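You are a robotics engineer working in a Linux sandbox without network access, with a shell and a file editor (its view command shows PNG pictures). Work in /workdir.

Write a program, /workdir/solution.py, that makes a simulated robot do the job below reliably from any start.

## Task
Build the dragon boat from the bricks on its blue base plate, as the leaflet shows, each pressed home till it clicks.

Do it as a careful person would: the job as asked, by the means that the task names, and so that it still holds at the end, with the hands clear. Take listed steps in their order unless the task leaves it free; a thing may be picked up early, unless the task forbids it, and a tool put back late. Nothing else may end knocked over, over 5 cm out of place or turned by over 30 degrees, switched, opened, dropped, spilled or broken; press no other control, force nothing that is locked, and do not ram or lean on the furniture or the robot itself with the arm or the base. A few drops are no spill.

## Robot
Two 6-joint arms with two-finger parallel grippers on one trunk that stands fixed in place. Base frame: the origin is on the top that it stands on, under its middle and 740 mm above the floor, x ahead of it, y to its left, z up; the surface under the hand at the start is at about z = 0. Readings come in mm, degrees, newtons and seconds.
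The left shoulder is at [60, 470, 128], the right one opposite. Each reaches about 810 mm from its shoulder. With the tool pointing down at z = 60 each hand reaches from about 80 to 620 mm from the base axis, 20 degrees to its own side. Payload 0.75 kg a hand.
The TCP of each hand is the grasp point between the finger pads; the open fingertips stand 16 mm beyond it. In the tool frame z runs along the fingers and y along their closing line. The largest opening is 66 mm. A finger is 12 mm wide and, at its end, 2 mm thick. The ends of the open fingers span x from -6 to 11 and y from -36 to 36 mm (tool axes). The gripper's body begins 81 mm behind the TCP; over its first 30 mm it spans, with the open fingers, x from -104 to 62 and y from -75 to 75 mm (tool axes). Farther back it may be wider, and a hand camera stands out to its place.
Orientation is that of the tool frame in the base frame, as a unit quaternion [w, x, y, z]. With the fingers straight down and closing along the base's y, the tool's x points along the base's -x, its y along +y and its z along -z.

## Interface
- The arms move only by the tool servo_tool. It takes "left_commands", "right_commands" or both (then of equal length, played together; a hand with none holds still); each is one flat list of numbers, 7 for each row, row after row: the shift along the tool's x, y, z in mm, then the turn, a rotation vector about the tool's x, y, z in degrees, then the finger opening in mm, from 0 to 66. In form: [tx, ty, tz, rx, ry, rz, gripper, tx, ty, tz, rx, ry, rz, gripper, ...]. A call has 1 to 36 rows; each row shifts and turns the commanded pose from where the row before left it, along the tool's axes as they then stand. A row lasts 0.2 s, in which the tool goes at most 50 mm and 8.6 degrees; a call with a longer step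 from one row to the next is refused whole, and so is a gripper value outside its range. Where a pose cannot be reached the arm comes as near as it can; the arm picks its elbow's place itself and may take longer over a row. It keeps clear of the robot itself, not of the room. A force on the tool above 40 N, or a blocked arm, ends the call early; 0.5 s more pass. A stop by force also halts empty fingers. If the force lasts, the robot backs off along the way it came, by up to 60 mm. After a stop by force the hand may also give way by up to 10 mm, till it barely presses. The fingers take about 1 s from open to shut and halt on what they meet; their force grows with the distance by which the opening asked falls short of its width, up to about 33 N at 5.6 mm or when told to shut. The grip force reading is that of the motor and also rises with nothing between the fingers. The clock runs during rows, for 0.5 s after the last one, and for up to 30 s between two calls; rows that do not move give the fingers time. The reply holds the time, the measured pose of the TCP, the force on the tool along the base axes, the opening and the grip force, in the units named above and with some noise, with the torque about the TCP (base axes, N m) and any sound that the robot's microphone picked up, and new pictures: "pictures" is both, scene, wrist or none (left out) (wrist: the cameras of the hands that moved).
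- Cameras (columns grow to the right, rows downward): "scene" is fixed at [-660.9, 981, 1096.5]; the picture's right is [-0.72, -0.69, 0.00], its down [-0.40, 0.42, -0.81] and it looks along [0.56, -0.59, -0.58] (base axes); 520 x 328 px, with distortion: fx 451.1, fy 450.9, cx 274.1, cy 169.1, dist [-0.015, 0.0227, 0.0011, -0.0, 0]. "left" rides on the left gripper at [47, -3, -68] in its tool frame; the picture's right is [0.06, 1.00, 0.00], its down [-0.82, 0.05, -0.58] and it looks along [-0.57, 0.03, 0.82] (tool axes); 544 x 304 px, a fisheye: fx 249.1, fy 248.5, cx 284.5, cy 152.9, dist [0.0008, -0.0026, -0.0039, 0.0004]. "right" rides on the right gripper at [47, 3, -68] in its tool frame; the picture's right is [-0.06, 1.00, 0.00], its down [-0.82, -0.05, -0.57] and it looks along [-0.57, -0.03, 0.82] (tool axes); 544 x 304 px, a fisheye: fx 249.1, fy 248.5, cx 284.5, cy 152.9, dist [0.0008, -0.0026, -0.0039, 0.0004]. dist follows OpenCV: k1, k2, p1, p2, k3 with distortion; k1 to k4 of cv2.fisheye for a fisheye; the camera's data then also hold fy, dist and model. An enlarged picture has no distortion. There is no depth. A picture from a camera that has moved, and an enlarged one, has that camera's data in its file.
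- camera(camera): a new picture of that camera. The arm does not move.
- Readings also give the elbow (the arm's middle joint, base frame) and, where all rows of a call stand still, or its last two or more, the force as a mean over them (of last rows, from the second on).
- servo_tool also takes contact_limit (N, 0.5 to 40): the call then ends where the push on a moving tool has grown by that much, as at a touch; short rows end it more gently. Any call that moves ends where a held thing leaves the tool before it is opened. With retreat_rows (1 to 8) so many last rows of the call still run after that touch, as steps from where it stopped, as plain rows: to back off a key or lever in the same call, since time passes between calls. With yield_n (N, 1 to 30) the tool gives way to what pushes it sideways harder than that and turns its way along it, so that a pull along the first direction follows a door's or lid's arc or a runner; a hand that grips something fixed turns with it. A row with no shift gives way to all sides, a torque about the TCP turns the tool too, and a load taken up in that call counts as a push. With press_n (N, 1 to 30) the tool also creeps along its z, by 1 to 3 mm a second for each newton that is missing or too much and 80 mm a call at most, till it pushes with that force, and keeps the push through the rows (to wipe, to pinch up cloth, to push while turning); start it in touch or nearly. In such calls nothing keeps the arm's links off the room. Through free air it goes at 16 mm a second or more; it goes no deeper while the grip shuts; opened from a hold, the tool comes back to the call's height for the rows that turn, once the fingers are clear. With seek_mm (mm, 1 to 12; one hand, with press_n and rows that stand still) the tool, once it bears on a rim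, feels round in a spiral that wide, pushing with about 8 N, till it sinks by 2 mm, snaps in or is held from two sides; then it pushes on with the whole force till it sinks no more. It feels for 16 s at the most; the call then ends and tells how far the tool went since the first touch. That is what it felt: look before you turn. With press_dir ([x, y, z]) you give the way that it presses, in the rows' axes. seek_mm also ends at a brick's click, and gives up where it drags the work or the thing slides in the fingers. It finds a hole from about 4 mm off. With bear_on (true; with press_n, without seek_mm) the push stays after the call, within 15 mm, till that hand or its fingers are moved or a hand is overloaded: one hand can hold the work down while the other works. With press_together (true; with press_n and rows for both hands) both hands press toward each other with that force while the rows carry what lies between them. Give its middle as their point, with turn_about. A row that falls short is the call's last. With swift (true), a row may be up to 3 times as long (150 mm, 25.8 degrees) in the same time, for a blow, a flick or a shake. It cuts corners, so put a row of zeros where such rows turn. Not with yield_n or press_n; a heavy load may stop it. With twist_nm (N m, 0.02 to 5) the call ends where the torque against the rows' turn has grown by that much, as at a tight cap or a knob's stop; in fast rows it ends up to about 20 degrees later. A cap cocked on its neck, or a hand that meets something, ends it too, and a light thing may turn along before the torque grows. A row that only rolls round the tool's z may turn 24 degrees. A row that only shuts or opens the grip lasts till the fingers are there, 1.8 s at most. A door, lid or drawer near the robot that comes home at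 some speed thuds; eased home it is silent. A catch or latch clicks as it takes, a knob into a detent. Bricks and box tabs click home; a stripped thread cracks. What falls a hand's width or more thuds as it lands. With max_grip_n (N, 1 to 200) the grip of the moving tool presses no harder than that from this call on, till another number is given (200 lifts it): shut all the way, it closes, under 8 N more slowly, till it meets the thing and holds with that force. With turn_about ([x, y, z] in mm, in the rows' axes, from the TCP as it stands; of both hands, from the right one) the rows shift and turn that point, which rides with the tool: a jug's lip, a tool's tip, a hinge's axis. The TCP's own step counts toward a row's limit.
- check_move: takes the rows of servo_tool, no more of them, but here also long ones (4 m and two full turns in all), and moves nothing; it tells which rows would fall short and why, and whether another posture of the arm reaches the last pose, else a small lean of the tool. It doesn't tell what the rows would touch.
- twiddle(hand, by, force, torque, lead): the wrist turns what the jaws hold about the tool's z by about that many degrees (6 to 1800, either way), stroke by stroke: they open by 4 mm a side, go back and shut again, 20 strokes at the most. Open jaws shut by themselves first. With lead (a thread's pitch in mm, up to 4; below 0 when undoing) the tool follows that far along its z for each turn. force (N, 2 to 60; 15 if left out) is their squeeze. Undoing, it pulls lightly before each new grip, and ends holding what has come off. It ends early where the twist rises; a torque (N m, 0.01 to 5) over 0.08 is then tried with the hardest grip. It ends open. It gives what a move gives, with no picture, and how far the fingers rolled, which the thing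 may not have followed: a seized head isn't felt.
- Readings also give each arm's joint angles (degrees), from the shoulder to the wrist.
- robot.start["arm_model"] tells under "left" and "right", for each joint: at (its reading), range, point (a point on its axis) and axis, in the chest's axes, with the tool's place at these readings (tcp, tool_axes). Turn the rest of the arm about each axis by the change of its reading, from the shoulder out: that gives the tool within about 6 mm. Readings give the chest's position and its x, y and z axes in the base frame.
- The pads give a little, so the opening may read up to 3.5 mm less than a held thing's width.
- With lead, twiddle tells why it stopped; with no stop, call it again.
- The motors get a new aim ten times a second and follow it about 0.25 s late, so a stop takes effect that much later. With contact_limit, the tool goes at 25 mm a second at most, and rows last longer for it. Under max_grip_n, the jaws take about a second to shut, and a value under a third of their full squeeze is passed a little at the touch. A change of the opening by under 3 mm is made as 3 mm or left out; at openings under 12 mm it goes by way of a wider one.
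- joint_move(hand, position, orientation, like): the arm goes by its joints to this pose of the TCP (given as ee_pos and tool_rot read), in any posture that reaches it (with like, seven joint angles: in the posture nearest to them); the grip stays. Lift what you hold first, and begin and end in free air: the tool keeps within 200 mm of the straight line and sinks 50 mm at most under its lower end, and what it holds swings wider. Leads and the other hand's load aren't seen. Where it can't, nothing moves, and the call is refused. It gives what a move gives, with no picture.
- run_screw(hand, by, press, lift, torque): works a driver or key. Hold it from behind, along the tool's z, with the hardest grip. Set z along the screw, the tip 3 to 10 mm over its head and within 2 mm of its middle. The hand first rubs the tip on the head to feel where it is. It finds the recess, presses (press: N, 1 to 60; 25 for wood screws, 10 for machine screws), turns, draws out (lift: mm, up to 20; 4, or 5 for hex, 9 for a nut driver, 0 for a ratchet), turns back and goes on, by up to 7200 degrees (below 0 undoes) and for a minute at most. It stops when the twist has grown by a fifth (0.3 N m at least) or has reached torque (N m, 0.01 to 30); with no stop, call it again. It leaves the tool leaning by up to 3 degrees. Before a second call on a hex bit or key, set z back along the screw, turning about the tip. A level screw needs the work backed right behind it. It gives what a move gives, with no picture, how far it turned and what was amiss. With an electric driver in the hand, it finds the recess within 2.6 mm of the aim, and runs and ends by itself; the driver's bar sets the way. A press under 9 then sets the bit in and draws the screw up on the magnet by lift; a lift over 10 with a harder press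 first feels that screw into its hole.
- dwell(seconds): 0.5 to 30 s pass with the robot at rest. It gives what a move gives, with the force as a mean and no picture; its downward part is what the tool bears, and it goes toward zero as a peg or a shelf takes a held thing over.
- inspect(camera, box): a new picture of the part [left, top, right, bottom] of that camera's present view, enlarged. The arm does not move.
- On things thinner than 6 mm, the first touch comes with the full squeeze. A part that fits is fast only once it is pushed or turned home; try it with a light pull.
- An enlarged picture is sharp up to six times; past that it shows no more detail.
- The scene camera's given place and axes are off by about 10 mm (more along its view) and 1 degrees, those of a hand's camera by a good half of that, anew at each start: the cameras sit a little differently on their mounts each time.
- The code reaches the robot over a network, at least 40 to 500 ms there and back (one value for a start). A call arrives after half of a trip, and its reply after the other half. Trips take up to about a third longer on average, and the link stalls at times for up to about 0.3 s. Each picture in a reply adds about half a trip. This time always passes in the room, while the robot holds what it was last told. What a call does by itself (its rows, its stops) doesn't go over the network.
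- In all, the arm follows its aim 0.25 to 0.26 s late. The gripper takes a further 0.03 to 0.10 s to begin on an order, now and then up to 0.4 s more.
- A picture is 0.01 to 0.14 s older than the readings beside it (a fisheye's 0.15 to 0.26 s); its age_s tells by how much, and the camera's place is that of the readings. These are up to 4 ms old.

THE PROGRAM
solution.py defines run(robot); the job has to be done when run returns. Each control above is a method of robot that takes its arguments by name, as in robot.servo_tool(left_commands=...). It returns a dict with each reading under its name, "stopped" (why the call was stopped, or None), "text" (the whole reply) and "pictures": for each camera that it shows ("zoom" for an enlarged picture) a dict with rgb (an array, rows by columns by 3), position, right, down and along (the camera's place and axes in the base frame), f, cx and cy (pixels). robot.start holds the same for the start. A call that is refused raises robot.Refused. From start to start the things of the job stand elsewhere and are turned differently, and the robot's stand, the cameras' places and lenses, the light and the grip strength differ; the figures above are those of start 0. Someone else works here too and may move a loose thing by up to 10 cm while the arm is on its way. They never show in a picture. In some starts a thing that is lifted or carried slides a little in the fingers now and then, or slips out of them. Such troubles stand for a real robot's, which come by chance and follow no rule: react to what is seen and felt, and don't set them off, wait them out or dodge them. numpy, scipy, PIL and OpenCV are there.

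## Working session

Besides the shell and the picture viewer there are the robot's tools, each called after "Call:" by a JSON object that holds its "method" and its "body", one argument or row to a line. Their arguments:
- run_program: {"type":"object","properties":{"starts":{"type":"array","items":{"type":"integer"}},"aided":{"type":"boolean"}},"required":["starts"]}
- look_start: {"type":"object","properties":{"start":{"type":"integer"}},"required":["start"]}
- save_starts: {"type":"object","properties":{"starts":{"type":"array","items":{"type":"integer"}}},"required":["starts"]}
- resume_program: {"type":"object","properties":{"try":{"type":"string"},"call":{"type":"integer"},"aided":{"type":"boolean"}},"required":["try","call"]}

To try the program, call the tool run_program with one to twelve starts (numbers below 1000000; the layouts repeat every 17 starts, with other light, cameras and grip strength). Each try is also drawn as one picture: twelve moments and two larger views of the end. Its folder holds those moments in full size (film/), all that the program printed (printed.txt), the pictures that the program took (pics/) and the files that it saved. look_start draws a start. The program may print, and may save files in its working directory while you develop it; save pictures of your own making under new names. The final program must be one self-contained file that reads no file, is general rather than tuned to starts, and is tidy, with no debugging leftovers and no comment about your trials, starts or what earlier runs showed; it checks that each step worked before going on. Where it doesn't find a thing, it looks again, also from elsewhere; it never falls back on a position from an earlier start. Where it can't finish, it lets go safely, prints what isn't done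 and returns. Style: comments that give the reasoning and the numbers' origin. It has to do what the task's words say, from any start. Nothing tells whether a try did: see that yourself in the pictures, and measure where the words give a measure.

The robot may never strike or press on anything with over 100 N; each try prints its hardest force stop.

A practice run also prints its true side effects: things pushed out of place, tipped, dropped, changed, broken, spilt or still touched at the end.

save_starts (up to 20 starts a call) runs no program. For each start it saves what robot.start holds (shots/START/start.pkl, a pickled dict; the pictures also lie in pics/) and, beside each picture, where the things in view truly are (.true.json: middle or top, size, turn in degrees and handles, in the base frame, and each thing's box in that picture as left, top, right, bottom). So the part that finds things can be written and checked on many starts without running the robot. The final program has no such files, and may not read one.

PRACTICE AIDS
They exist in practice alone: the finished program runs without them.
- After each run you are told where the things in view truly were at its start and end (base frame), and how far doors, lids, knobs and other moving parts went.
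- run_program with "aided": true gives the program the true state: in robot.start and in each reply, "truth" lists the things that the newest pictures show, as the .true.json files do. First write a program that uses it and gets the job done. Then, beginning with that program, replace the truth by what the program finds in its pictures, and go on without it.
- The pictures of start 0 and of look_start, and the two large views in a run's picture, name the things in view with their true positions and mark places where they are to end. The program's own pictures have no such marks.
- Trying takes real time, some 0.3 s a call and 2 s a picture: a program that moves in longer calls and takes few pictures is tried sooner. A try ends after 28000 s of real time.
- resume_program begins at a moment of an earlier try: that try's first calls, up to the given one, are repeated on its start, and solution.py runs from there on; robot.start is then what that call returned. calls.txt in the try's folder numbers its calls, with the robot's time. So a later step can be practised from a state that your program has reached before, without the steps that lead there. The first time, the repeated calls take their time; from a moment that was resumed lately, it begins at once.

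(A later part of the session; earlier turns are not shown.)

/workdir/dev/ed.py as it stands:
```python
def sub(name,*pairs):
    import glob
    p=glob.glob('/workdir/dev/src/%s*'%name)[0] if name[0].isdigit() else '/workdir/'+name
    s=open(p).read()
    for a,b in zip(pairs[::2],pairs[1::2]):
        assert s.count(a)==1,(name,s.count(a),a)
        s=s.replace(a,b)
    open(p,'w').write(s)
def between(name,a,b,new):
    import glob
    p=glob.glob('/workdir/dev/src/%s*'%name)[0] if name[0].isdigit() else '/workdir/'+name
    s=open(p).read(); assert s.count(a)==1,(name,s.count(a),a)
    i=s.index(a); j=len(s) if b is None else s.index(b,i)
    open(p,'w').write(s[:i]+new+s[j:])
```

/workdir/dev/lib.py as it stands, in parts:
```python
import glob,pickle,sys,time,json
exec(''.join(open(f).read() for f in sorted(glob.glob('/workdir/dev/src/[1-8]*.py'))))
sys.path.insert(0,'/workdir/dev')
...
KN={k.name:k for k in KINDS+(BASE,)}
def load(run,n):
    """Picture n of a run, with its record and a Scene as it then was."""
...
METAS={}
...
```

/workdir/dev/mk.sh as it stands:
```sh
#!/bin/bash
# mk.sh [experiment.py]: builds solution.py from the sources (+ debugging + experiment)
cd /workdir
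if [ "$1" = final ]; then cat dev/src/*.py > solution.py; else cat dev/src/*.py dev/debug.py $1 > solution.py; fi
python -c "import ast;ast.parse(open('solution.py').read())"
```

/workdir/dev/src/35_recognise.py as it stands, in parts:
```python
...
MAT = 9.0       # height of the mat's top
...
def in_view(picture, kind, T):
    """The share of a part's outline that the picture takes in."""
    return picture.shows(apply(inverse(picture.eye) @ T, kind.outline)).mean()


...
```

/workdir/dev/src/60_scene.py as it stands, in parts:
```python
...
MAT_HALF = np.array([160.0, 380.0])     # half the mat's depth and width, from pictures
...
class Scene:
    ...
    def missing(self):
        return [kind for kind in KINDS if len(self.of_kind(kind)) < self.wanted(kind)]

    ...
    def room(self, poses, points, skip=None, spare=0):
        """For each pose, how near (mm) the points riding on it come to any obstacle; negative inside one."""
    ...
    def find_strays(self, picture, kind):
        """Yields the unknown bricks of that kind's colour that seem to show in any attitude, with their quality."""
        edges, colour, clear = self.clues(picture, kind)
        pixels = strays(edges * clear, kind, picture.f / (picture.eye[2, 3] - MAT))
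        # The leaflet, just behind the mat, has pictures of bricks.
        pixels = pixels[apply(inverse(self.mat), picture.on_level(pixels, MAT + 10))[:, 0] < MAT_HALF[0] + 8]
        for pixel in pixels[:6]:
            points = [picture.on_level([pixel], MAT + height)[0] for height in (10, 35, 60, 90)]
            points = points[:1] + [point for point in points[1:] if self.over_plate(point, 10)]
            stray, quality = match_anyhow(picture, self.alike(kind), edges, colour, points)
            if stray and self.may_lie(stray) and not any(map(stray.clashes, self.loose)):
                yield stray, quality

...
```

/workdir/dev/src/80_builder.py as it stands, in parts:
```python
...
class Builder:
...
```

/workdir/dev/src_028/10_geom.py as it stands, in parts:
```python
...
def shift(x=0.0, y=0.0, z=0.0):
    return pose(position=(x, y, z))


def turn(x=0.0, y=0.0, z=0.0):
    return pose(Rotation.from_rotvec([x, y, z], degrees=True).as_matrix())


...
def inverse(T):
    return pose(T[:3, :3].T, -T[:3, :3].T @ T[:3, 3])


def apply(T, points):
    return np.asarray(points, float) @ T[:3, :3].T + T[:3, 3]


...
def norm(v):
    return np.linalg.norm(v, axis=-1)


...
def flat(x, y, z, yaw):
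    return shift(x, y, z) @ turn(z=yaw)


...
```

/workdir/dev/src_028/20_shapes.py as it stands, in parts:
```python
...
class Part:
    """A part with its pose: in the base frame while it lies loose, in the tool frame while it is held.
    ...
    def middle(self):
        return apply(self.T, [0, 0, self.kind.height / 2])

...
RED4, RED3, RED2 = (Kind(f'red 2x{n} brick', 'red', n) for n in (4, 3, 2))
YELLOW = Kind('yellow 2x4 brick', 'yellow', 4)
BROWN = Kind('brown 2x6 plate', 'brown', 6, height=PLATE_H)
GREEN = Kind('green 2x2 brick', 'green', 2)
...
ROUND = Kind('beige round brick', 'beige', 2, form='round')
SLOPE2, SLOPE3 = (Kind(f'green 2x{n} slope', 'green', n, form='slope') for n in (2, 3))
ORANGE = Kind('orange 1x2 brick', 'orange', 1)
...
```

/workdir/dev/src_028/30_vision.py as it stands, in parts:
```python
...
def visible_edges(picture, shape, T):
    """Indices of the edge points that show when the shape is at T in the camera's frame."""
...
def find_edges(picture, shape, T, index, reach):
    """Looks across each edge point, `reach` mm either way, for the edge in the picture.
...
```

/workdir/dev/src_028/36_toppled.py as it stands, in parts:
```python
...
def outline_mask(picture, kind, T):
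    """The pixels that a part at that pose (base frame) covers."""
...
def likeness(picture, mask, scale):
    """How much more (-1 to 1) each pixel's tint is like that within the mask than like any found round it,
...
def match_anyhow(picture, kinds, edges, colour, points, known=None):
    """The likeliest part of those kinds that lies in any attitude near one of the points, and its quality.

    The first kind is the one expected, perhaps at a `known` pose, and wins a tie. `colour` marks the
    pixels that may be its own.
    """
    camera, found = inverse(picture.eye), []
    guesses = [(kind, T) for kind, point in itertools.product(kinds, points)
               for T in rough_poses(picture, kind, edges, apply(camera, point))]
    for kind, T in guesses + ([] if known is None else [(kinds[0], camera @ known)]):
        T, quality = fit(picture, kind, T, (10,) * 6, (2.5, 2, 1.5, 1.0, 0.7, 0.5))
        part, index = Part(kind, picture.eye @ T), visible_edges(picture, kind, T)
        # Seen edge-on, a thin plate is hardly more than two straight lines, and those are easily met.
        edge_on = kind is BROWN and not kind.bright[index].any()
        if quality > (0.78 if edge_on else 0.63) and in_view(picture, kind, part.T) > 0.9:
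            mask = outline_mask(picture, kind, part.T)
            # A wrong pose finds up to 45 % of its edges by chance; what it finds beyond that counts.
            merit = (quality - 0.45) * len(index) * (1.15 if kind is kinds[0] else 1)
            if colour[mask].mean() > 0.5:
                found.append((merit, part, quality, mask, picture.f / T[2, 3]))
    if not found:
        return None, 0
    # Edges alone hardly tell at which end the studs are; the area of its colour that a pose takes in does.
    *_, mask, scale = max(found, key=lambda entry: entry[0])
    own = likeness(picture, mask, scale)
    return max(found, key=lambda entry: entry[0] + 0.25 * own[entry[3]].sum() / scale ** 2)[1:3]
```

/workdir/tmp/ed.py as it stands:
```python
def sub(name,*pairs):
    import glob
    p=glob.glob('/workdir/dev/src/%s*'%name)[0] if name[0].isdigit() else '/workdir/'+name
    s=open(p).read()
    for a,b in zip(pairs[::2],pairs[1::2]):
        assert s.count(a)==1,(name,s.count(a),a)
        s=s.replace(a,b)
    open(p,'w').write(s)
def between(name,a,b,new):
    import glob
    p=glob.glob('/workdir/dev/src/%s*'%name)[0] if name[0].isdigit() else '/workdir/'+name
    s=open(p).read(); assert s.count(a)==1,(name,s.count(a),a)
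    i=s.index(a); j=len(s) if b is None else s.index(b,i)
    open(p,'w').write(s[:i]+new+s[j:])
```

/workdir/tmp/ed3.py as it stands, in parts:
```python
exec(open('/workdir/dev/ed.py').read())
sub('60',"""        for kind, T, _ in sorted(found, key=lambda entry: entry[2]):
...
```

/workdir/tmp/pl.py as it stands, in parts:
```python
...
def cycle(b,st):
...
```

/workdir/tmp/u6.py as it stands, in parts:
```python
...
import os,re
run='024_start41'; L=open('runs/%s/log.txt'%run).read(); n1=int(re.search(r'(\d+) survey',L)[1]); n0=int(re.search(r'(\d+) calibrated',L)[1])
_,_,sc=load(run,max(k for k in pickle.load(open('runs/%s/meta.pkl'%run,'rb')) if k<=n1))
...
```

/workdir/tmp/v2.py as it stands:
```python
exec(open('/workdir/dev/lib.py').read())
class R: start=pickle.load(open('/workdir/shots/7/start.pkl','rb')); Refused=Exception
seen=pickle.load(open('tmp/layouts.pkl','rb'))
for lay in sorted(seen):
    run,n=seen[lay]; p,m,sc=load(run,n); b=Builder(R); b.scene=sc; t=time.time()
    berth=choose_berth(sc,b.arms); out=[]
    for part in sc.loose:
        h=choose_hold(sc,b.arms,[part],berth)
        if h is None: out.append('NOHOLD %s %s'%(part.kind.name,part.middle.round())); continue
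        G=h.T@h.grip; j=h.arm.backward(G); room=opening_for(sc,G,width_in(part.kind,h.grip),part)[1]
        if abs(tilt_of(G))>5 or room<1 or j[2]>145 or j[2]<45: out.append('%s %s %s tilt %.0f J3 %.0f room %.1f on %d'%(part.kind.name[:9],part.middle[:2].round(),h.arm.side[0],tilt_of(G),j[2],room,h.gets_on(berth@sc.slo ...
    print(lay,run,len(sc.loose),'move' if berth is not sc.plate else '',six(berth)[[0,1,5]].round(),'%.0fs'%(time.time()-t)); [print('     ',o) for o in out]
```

```bash
cd /workdir; cat > tmp/v4.py <<'E'
exec(open('/workdir/dev/lib.py').read())
import os
run='028_start19'; load(run,5); ims=[]
for n in [k for k in sorted(METAS[run]) if 774<k<880]:
    p,m,sc=load(run,n)
    if m['load'] or p.f>400: continue
    sc.loose=[q for q in sc.loose if q.middle[1]>-380]
    t=time.time(); r=list(sc.find_strays(p,ROUND))
    out=[]
    for s,q in r:
        T=inverse(p.eye)@s.T; idx=visible_edges(p,s.kind,T); pts,ac,off,st=find_edges(p,s.kind,T,idx,0.5)
        mask=outline_mask(p,s.kind,s.T); own=likeness(p,mask,p.f/T[2,3])
        out.append('%s q%.2f n%d own %.2f'%(s.middle.round(),q,len(idx),own[mask].mean()))
    print(n,'f%.0f'%p.f,out,'%.1f'%(time.time()-t),flush=True)
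E
python tmp/v4.py
```

```text
777 f365 [] 1.4
779 f365 [] 0.7
782 f365 [] 0.9
784 f365 [] 1.1
786 f365 [] 0.5
788 f365 [] 0.3
790 f365 [] 0.4
793 f365 [] 0.3
795 f365 [] 1.4
797 f365 [] 1.1
800 f365 [] 2.0
802 f365 [] 1.3
805 f365 [] 0.3
807 f365 [] 1.4
810 f365 [] 0.3
812 f365 ['[ 318. -390.   16.] q0.69 n44 own -0.12'] 2.1
815 f365 ['[ 446. -388.   23.] q0.67 n53 own -0.16', '[ 406. -389.   13.] q0.65 n53 own -0.10'] 2.7
817 f365 [] 1.4
819 f365 [] 1.4
846 f365 [] 1.2
854 f365 [] 0.9
857 f365 ['[ 354. -394.   34.] q0.66 n61 own -0.05'] 2.0
859 f365 ['[ 251. -388.   19.] q0.64 n54 own -0.08'] 2.0
861 f365 ['[ 363. -394.   25.] q0.63 n45 own -0.06'] 1.9
863 f365 ['[ 385. -388.   15.] q0.64 n44 own -0.10', '[ 317. -390.   13.] q0.65 n52 own -0.08', '[ 252. -388.   19.] q0.64 n54 own -0.06'] 3.2
865 f365 ['[ 154. -327.   11.] q0.69 n50 own -0.09'] 2.0
867 f365 ['[ 382. -386.   18.] q0.63 n45 own -0.11'] 2.5
869 f365 ['[ 233. -388.   19.] q0.63 n44 own -0.10'] 1.6
871 f365 ['[ 419. -388.   14.] q0.66 n44 own -0.09', '[ 329. -386.   37.] q0.64 n60 own -0.09'] 2.3
873 f365 [] 1.4
875 f365 [] 1.5
877 f365 [] 1.3
```

```bash
cd /workdir; cat > tmp/ed4.py <<'E'
exec(open('/workdir/dev/ed.py').read())
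sub('36',"""    return max(found, key=lambda entry: entry[0] + 0.25 * own[entry[3]].sum() / scale ** 2)[1:3]
""","""    _, part, quality, mask, _ = max(found, key=lambda entry: entry[0] + 0.25 * own[entry[3]].sum() / scale ** 2)
    # The table's grain has edges too, and much the colour of some bricks; but it has the same tint all round.
    return (part, quality) if quality > 0.75 or own[mask].mean() > 0 else (None, 0)
""")
sub('60',"""[:, 0] < MAT_HALF[0] + 8]""","""[:, 0] < MAT_HALF[0] + 15]""")
E
cat > tmp/u3.py <<'E'
exec(open('/workdir/dev/lib.py').read())
import os
for run,lo,hi,kind,tr in (('027_start20',374,386,YELLOW,(320,-169,21)),('027_start22',400,422,YELLOW,(284,-17,21)),('027_start19',610,640,BROWN,(247,-7,49)),('027_start46',343,355,RED4,(254,-42,21)),('027_start31',590,605,SLOPE2,(185,195,15)),('027_start58',395,410,BROWN,(275,-53,21)),('027_start42',460,470,BROWN,(171,-108,20)),('028_start19',775,810,ROUND,(486,42,20))):
    for n in range(lo,hi):
        if not os.path.exists('runs/%s/p%04d.jpg'%(run,n)): continue
        p,m,sc=load(run,n); t=time.time()
        if kind not in sc.missing() or in_view(p,kind,shift(*tr))<0.5: continue
        print(run[3:],n,'view %.1f'%in_view(p,kind,shift(*tr)),[('%s d%.0f q%.2f z%.0f'%(f.kind.name[-9:],norm(f.middle-tr),q,f.middle[2])) for f,q in sc.find_strays(p,kind)],'%.1f'%(time.time()-t),flush=True)
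E
python tmp/u3.py > tmp/before.txt; python tmp/ed4.py; python tmp/u3.py > tmp/after.txt; paste tmp/before.txt tmp/after.txt | cut -c1-200;  python tmp/v4.py | grep -v '\[\]'
```

```text
_start20 376 view 1.0 ['2x4 brick d3 q0.98 z23'] 1.2	_start20 376 view 1.0 ['2x4 brick d3 q0.98 z23'] 1.3
_start20 378 view 0.8 ['2x4 brick d3 q0.87 z22'] 1.1	_start20 378 view 0.8 ['2x4 brick d3 q0.87 z22'] 1.2
_start20 380 view 1.0 ['2x4 brick d2 q0.97 z21'] 2.3	_start20 380 view 1.0 ['2x4 brick d2 q0.97 z21'] 2.5
_start20 383 view 0.5 [] 0.7	_start20 383 view 0.5 [] 0.7
_start20 385 view 1.0 ['2x4 brick d3 q0.98 z23'] 1.1	_start20 385 view 1.0 ['2x4 brick d3 q0.98 z23'] 1.3
_start22 403 view 0.6 [] 4.6	_start22 403 view 0.6 [] 4.8
_start22 414 view 0.6 [] 0.6	_start22 414 view 0.6 [] 0.6
_start22 418 view 1.0 ['2x4 brick d6 q0.91 z24'] 2.2	_start22 418 view 1.0 ['2x4 brick d6 q0.91 z24'] 2.3
_start19 613 view 1.0 ['2x6 plate d2 q0.68 z48'] 4.9	_start19 613 view 1.0 [] 4.7
_start19 616 view 1.0 ['2x6 plate d1 q0.71 z49'] 5.4	_start19 616 view 1.0 [] 5.5
_start19 619 view 1.0 [] 3.6	_start19 619 view 1.0 [] 4.0
_start19 622 view 1.0 [] 4.8	_start19 622 view 1.0 [] 5.3
_start19 624 view 1.0 ['2x6 plate d3 q0.84 z46'] 6.1	_start19 624 view 1.0 ['2x6 plate d3 q0.84 z46'] 5.8
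_start19 627 view 1.0 [] 1.8	_start19 627 view 1.0 [] 1.9
_start19 632 view 1.0 [] 1.9	_start19 632 view 1.0 [] 1.9
_start19 636 view 1.0 [] 4.5	_start19 636 view 1.0 [] 4.7
_start19 638 view 1.0 [] 3.5	_start19 638 view 1.0 [] 3.4
_start46 345 view 1.0 ['2x3 brick d172 q0.84 z17'] 1.7	_start46 345 view 1.0 ['2x3 brick d172 q0.84 z17'] 1.8
_start46 348 view 1.0 ['2x4 brick d4 q0.94 z23'] 1.7	_start46 348 view 1.0 ['2x4 brick d4 q0.94 z23'] 1.8
_start46 351 view 1.0 ['2x4 brick d4 q0.95 z23'] 5.4	_start46 351 view 1.0 ['2x4 brick d4 q0.95 z23'] 5.6
_start31 601 view 1.0 ['2x2 slope d6 q0.91 z17'] 2.4	_start31 601 view 1.0 ['2x2 slope d6 q0.91 z17'] 2.4
_start31 604 view 1.0 ['2x2 slope d5 q0.96 z17'] 2.5	_start31 604 view 1.0 ['2x2 slope d5 q0.96 z17'] 2.4
_start58 397 view 1.0 ['2x6 plate d8 q0.97 z22'] 1.4	_start58 397 view 1.0 ['2x6 plate d8 q0.97 z22'] 1.5
_start58 399 view 1.0 [] 3.4	_start58 399 view 1.0 [] 3.6
_start58 401 view 1.0 ['2x6 plate d8 q0.94 z22'] 3.7	_start58 401 view 1.0 ['2x6 plate d8 q0.94 z22'] 3.7
_start58 404 view 1.0 [] 3.5	_start58 404 view 1.0 [] 4.0
_start58 407 view 0.8 ['2x6 plate d8 q0.85 z22'] 1.5	_start58 407 view 0.8 ['2x6 plate d8 q0.85 z22'] 1.4
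_start58 409 view 1.0 [] 3.7	_start58 409 view 1.0 [] 3.2
_start42 465 view 0.8 [] 2.5	_start42 465 view 0.8 [] 2.3
_start42 468 view 1.0 ['2x6 plate d3 q0.95 z21'] 3.0	_start42 468 view 1.0 ['2x6 plate d3 q0.95 z21'] 3.1
_start19 777 view 0.5 [] 1.4	_start19 777 view 0.5 [] 1.1
_start19 782 view 1.0 [] 0.8	_start19 782 view 1.0 ['und brick d9 q0.70 z25'] 1.2
_start19 788 view 1.0 [] 0.3	_start19 788 view 1.0 ['und brick d8 q0.88 z28'] 0.7
_start19 805 view 0.9 [] 0.3	_start19 805 view 0.9 [] 0.3
782 f365 ['[491.  47.  25.] q0.70 n55 own 0.21'] 1.5
788 f365 ['[486.  45.  28.] q0.88 n54 own 0.04'] 1.0
```

```bash
cd /workdir; cat > tmp/v5.py <<'E'
exec(open('/workdir/dev/lib.py').read().replace("exec(''.join(open(f).read() for f in sorted(glob.glob('/workdir/dev/src/[1-8]*.py'))))","exec(''.join(open(f).read() for f in sorted(glob.glob('/workdir/dev/src/[1-8]*.py'))).replace('    return (part, quality) if quality','    print(part.kind.name,round(quality,2),own[mask].mean());return (part, quality) if quality'))"))
for n in (613,616):
    p,m,sc=load('027_start19',n); list(sc.find_strays(p,BROWN))
for run in ('028_start75','024_start41'):
  load(run,5)
  for n in sorted(METAS[run]):
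    if 55<n<92:
        p,m,sc=load(run,n); sc.mat=METAS[run][max(METAS[run])]['mat']; sc.loose=[Part(KN[k],T) for k,T in METAS[run][min(k for k in METAS[run] if k>100)]['loose'] if T[2,2]>0.7]
        print(run,n); list(sc.find_strays(p,ORANGE))
E
python tmp/v5.py
```

```text
brown 2x6 plate 0.68 -0.23228928
brown 2x6 plate 0.71 -0.06725336
028_start75 58
028_start75 61
028_start75 63
028_start75 65
028_start75 68
028_start75 70
orange 1x2 brick 0.66 0.6245294
orange 1x2 brick 0.71 0.6468189
orange 1x2 brick 0.7 0.6029335
028_start75 73
orange 1x2 brick 0.79 0.5047703
028_start75 75
028_start75 78
028_start75 80
028_start75 83
028_start75 85
028_start75 88
028_start75 90
024_start41 56
024_start41 58
024_start41 60
024_start41 62
024_start41 64
orange 1x2 brick 0.67 0.53966856
orange 1x2 brick 0.65 0.5547311
orange 1x2 brick 0.76 0.5602213
024_start41 67
orange 1x2 brick 0.65 0.33758873
orange 1x2 brick 0.74 0.54882544
024_start41 69
024_start41 72
024_start41 74
024_start41 77
024_start41 79
024_start41 82
024_start41 84
024_start41 87
orange 1x2 brick 0.74 0.26088336
orange 1x2 brick 0.78 0.3865343
024_start41 91
orange 1x2 brick 0.83 0.5907876
```

```bash
cd /workdir; cat > tmp/ed5.py <<'E'
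exec(open('/workdir/dev/ed.py').read())
sub('36',"if quality > 0.75 or own[mask].mean() > 0 else","if quality + 0.3 * own[mask].mean() > 0.68 else")
E
python tmp/ed5.py; python tmp/pl.py; python tmp/v2.py 2>&1 | grep -v 'on 0$' | head -50; cat > tmp/pl2.py <<'E'
exec(open('/workdir/tmp/pl.py').read().split("if __name__")[0])
rng=np.random.default_rng(1)
p,m,sc=load('028_start20',727); b=Builder(R); b.scene=sc
sc.loose=[q for q in sc.loose if q.T[2,2]>0.9]
for kind in (GREEN,ORANGE,RED3,SLOPE3):
  for rot in (turn(x=90),turn(y=90),turn(y=-90),turn(x=180)):
    for pos in ((303,17),(330,-200)):
        T=flat(*pos,0,rng.uniform(0,360))@rot; T=shift(z=MAT-apply(T,kind.extremes)[:,2].min())@T
        st=Part(kind,T)
        if sc.room([T],kind.outline)[0]<0: continue
        sc.loose.append(st); print('==',kind.name,pos,T[:3,2].round(1)); keep=list(sc.loose[:-1]); cycle(b,st); sc.loose=keep
E
timeout 550 python tmp/pl2.py > tmp/pl2.txt; grep -c == tmp/pl2.txt; grep -c NO tmp/pl2.txt; head -70 tmp/pl2.txt
```

```text
027_start58 [283.05 -52.6   22.12] [-0.47  0.06 -0.88] 0.9683716743739154
 hold brown 2x6 plate left lean 152 tilt 30 roll 28 at [0. 0. 3.] on True room -2.3 0.9s
  spot [ 217. -208.   54.] lean 72->0 tilt -78 fall 43 3.6s
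 hold brown 2x6 plate right lean 0 tilt -0 roll 0 at [0. 0. 4.] on True room 8.7 0.1s
027_start42 [ 167.97 -107.41   21.35] [ 0.35  0.37 -0.86] 0.9495672647202383
 hold brown 2x6 plate right lean 149 tilt 20 roll 30 at [0. 0. 3.] on True room 3.7 0.7s
  spot [353. -92.  56.] lean 78->0 tilt -79 fall 44 4.0s
 hold brown 2x6 plate right lean 0 tilt -0 roll -0 at [0. 0. 4.] on True room 8.7 0.2s
0 020_start0 20  [228.  -3. -90.] 5s
1 028_start35 20 move [205.   0. -90.] 6s
      white 2x2 [148. 205.] l tilt -9 J3 135 room 11.8 on 1
2 028_start19 20  [222.  -0. -89.] 4s
3 028_start20 20  [204.  -3. -89.] 4s
      brown 2x6 [ 175. -298.] r tilt 0 J3 146 room 8.3 on 1
4 024_start21 20 move [195.   0. -90.] 4s
5 028_start22 20  [213.  12. -90.] 4s
      orange 1x [212. 337.] l tilt 1 J3 146 room 11.5 on 1
6 020_start6 20 move [195.  20. -90.] 5s
      green 2x2 [208. 324.] l tilt 0 J3 145 room 10.5 on 1
7 028_start75 19  [224.  -1. -90.] 4s
      red 2x4 b [157. 184.] l tilt 15 J3 131 room 12.7 on 1
8 028_start42 20 move [190.  10. -90.] 5s
      orange 1x [175. 307.] l tilt 0 J3 147 room 2.9 on 1
9 024_start43 20 move [195.   0. -90.] 5s
      brown 2x6 [ 149. -208.] r tilt 8 J3 135 room 14.5 on 1
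      green 2x2 [165. 300.] l tilt 0 J3 147 room 10.2 on 1
10 020_start10 20  [220.  -2. -90.] 4s
      brown 2x6 [ 152. -241.] r tilt 7 J3 142 room 9.5 on 1
11 024_start45 20 move [205.   0. -90.] 6s
12 028_start46 20  [207.   4. -92.] 5s
13 024_start30 20  [220.  -2. -90.] 4s
      red 2x4 b [149. 180.] l tilt -7 J3 129 room 13.0 on 1
14 028_start31 20  [217.  -1. -90.] 4s
16 028_start33 20 move [195. -40. -90.] 6s
      brown 2x6 [ 162. -310.] r tilt 0 J3 149 room 9.0 on 1
      NOHOLD green 2x3 slope [143. 141.  15.]
      green 2x2 [146. 210.] l tilt 20 J3 136 room 7.0 on 1
      NOHOLD green 2x2 slope [148. 122.   4.]
32
0
== green 2x2 brick (303, 17) [-0.1  1.   0. ]
 hold green 2x2 brick right lean 90 tilt -0 roll -0 at [0. 0. 9.] on True room -1.8 0.9s
  spot [341. -52.  17.] lean 30->0 tilt -60 fall 6 8.5s
 hold green 2x2 brick right lean 0 tilt -0 roll 0 at [0. 0. 7.] on True room 12.0 0.7s
== green 2x2 brick (330, -200) [-0.3 -1.   0. ]
 hold green 2x2 brick right lean 90 tilt 38 roll -0 at [0. 0. 9.] on True room 13.3 0.3s
  spot [ 241. -150.    9.] lean 0->0 tilt -52 fall 0 6.8s
 hold green 2x2 brick right lean 0 tilt -0 roll 0 at [0. 0. 7.] on True room 12.0 0.7s
== green 2x2 brick (303, 17) [0.6 0.8 0. ]
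 hold green 2x2 brick left lean 90 tilt -50 roll 0 at [0. 0. 9.] on True room 17.2 0.7s
  spot [309. -29.   9.] lean 0->0 tilt 40 fall 0 8.5s
 hold green 2x2 brick right lean 0 tilt -0 roll -0 at [0. 0. 7.] on True room 2.8 0.9s
== green 2x2 brick (330, -200) [ 0.9 -0.3  0. ]
 hold green 2x2 brick right lean 90 tilt -50 roll 0 at [0. 0. 9.] on True room 11.5 0.4s
  spot [ 251. -150.    9.] lean 0->0 tilt 40 fall 0 6.5s
 hold green 2x2 brick right lean 0 tilt -0 roll -0 at [0. 0. 7.] on True room 12.0 0.6s
== green 2x2 brick (303, 17) [ 0.4 -0.9  0. ]
 hold green 2x2 brick right lean 90 tilt -50 roll 0 at [0. 0. 9.] on True room 8.4 0.4s
  spot [308.  -9.   9.] lean 0->0 tilt 40 fall 0 7.3s
 hold green 2x2 brick right lean 0 tilt -0 roll 0 at [0. 0. 7.] on True room 3.6 0.8s
== green 2x2 brick (330, -200) [ 0.9 -0.5  0. ]
 hold green 2x2 brick right lean 90 tilt -50 roll 0 at [0. 0. 9.] on True room 17.2 0.5s
  spot [ 251. -150.    9.] lean 0->0 tilt 40 fall 0 6.4s
 hold green 2x2 brick right lean 0 tilt -0 roll -0 at [0. 0. 7.] on True room 12.0 0.6s
== green 2x2 brick (303, 17) [-0. -0. -1.]
 hold green 2x2 brick left lean 180 tilt -50 roll -0 at [0. 0. 9.] on True room 11.8 1.3s
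  spot [326. -24.  25.] lean 90->90 tilt 40 fall 0 7.2s
 hold green 2x2 brick left lean 90 tilt 0 roll 0 at [0. 0. 9.] on True room 10.7 0.6s
  spot [321. -25.  17.] lean 30->0 tilt -60 fall 6 7.7s
 hold green 2x2 brick right lean 0 tilt 0 roll -0 at [0. 0. 7.] on True room 4.4 0.8s
== green 2x2 brick (330, -200) [ 0.  0. -1.]
 hold green 2x2 brick right lean 180 tilt 38 roll -0 at [0. 0. 9.] on True room 16.7 0.7s
  spot [ 259. -184.   25.] lean 90->90 tilt -52 fall 0 5.7s
 hold green 2x2 brick right lean 90 tilt 20 roll -0 at [0. 0. 9.] on True room 2.5 0.5s
  spot [ 219. -180.   12.] lean 12->0 tilt -58 fall 3 6.9s
 hold green 2x2 brick right lean 0 tilt -0 roll -0 at [0. 0. 7.] on True room 12.0 0.5s
== orange 1x2 brick (303, 17) [-0.3  1.   0. ]
 hold orange 1x2 brick right lean 90 tilt -0 roll -0 at [0. 0. 9.] on True room -2.5 0.3s
  spot [309.  67.  17.] lean 30->0 tilt -60 fall 6 8.6s
 hold orange 1x2 brick left lean 0 tilt -0 roll 0 at [0. 0. 7.] on True room 12.0 0.3s
== orange 1x2 brick (330, -200) [ 0.2 -1.   0. ]
 hold orange 1x2 brick right lean 90 tilt -50 roll 0 at [0. 0. 9.] on True room 5.6 0.2s
  spot [298.  31.   9.] lean 0->0 tilt 40 fall 0 8.1s
 hold orange 1x2 brick left lean 0 tilt -0 roll 0 at [0. 0. 7.] on True room 2.5 0.4s
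== orange 1x2 brick (303, 17) [ 0. -1.  0.]
 hold orange 1x2 brick right lean 90 tilt -25 roll 0 at [0. 0. 9.] on True room -0.4 0.4s
  spot [319.  59.  12.] lean 22->0 tilt 43 fall 2 8.8s
 hold orange 1x2 brick left lean 0 tilt -0 roll 0 at [0. 0. 7.] on True room 7.0 0.3s
== orange 1x2 brick (330, -200) [-1.  -0.2  0. ]
 hold orange 1x2 brick right lean 90 tilt 30 roll 0 at [0. 0. 9.] on True room 3.2 0.2s
  spot [319.  -9.  10.] lean 4->0 tilt -56 fall 1 9.4s
 hold orange 1x2 brick left lean 0 tilt 0 roll -0 at [0. 0. 7.] on True room 12.0 0.3s
== orange 1x2 brick (303, 17) [ 0.5 -0.9  0. ]
 hold orange 1x2 brick right lean 90 tilt 38 roll -0 at [0. 0. 9.] on True room 7.1 0.2s
  spot [307.  61.   9.] lean 0->0 tilt -52 fall 0 9.2s
 hold orange 1x2 brick left lean 0 tilt 0 roll 0 at [0. 0. 7.] on True room 3.8 0.3s
== orange 1x2 brick (330, -200) [-0.2  1.   0. ]
 hold orange 1x2 brick right lean 90 tilt -40 roll 0 at [0. 0. 9.] on True room 9.8 0.3s
  spot [309.   1.  10.] lean 8->0 tilt 42 fall 1 9.0s
 hold orange 1x2 brick left lean 0 tilt -0 roll 0 at [0. 0. 7.] on True room 3.6 0.4s
== orange 1x2 brick (303, 17) [ 0.  0. -1.]
 hold orange 1x2 brick right lean 180 tilt -50 roll -0 at [0. 0. 9.] on True room 7.7 0.7s
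  spot [331.  54.  17.] lean 90->90 tilt 40 fall 0 8.9s
 hold orange 1x2 brick left lean 90 tilt -25 roll -0 at [0. 0. 9.] on True room 5.1 0.1s
  spot [310.  83.  12.] lean 22->0 tilt 43 fall 2 6.0s
 hold orange 1x2 brick left lean 0 tilt -0 roll 0 at [0. 0. 7.] on True room 12.0 0.3s
== orange 1x2 brick (330, -200) [ 0.  0. -1.]
 hold orange 1x2 brick right lean 180 tilt 38 roll -0 at [0. 0. 9.] on True room 16.7 0.4s
  spot [313.  -6.  25.] lean 90->90 tilt -52 fall 0 7.3s
 hold orange 1x2 brick left lean 90 tilt -0 roll 0 at [0. 0. 9.] on True room 3.5 0.2s
```

```bash
cd /workdir; echo 'LIMIT[:]=[21,4000,16]' > dev/exp/full.py; dev/mk.sh dev/exp/full.py
```

```text
(no output)
```

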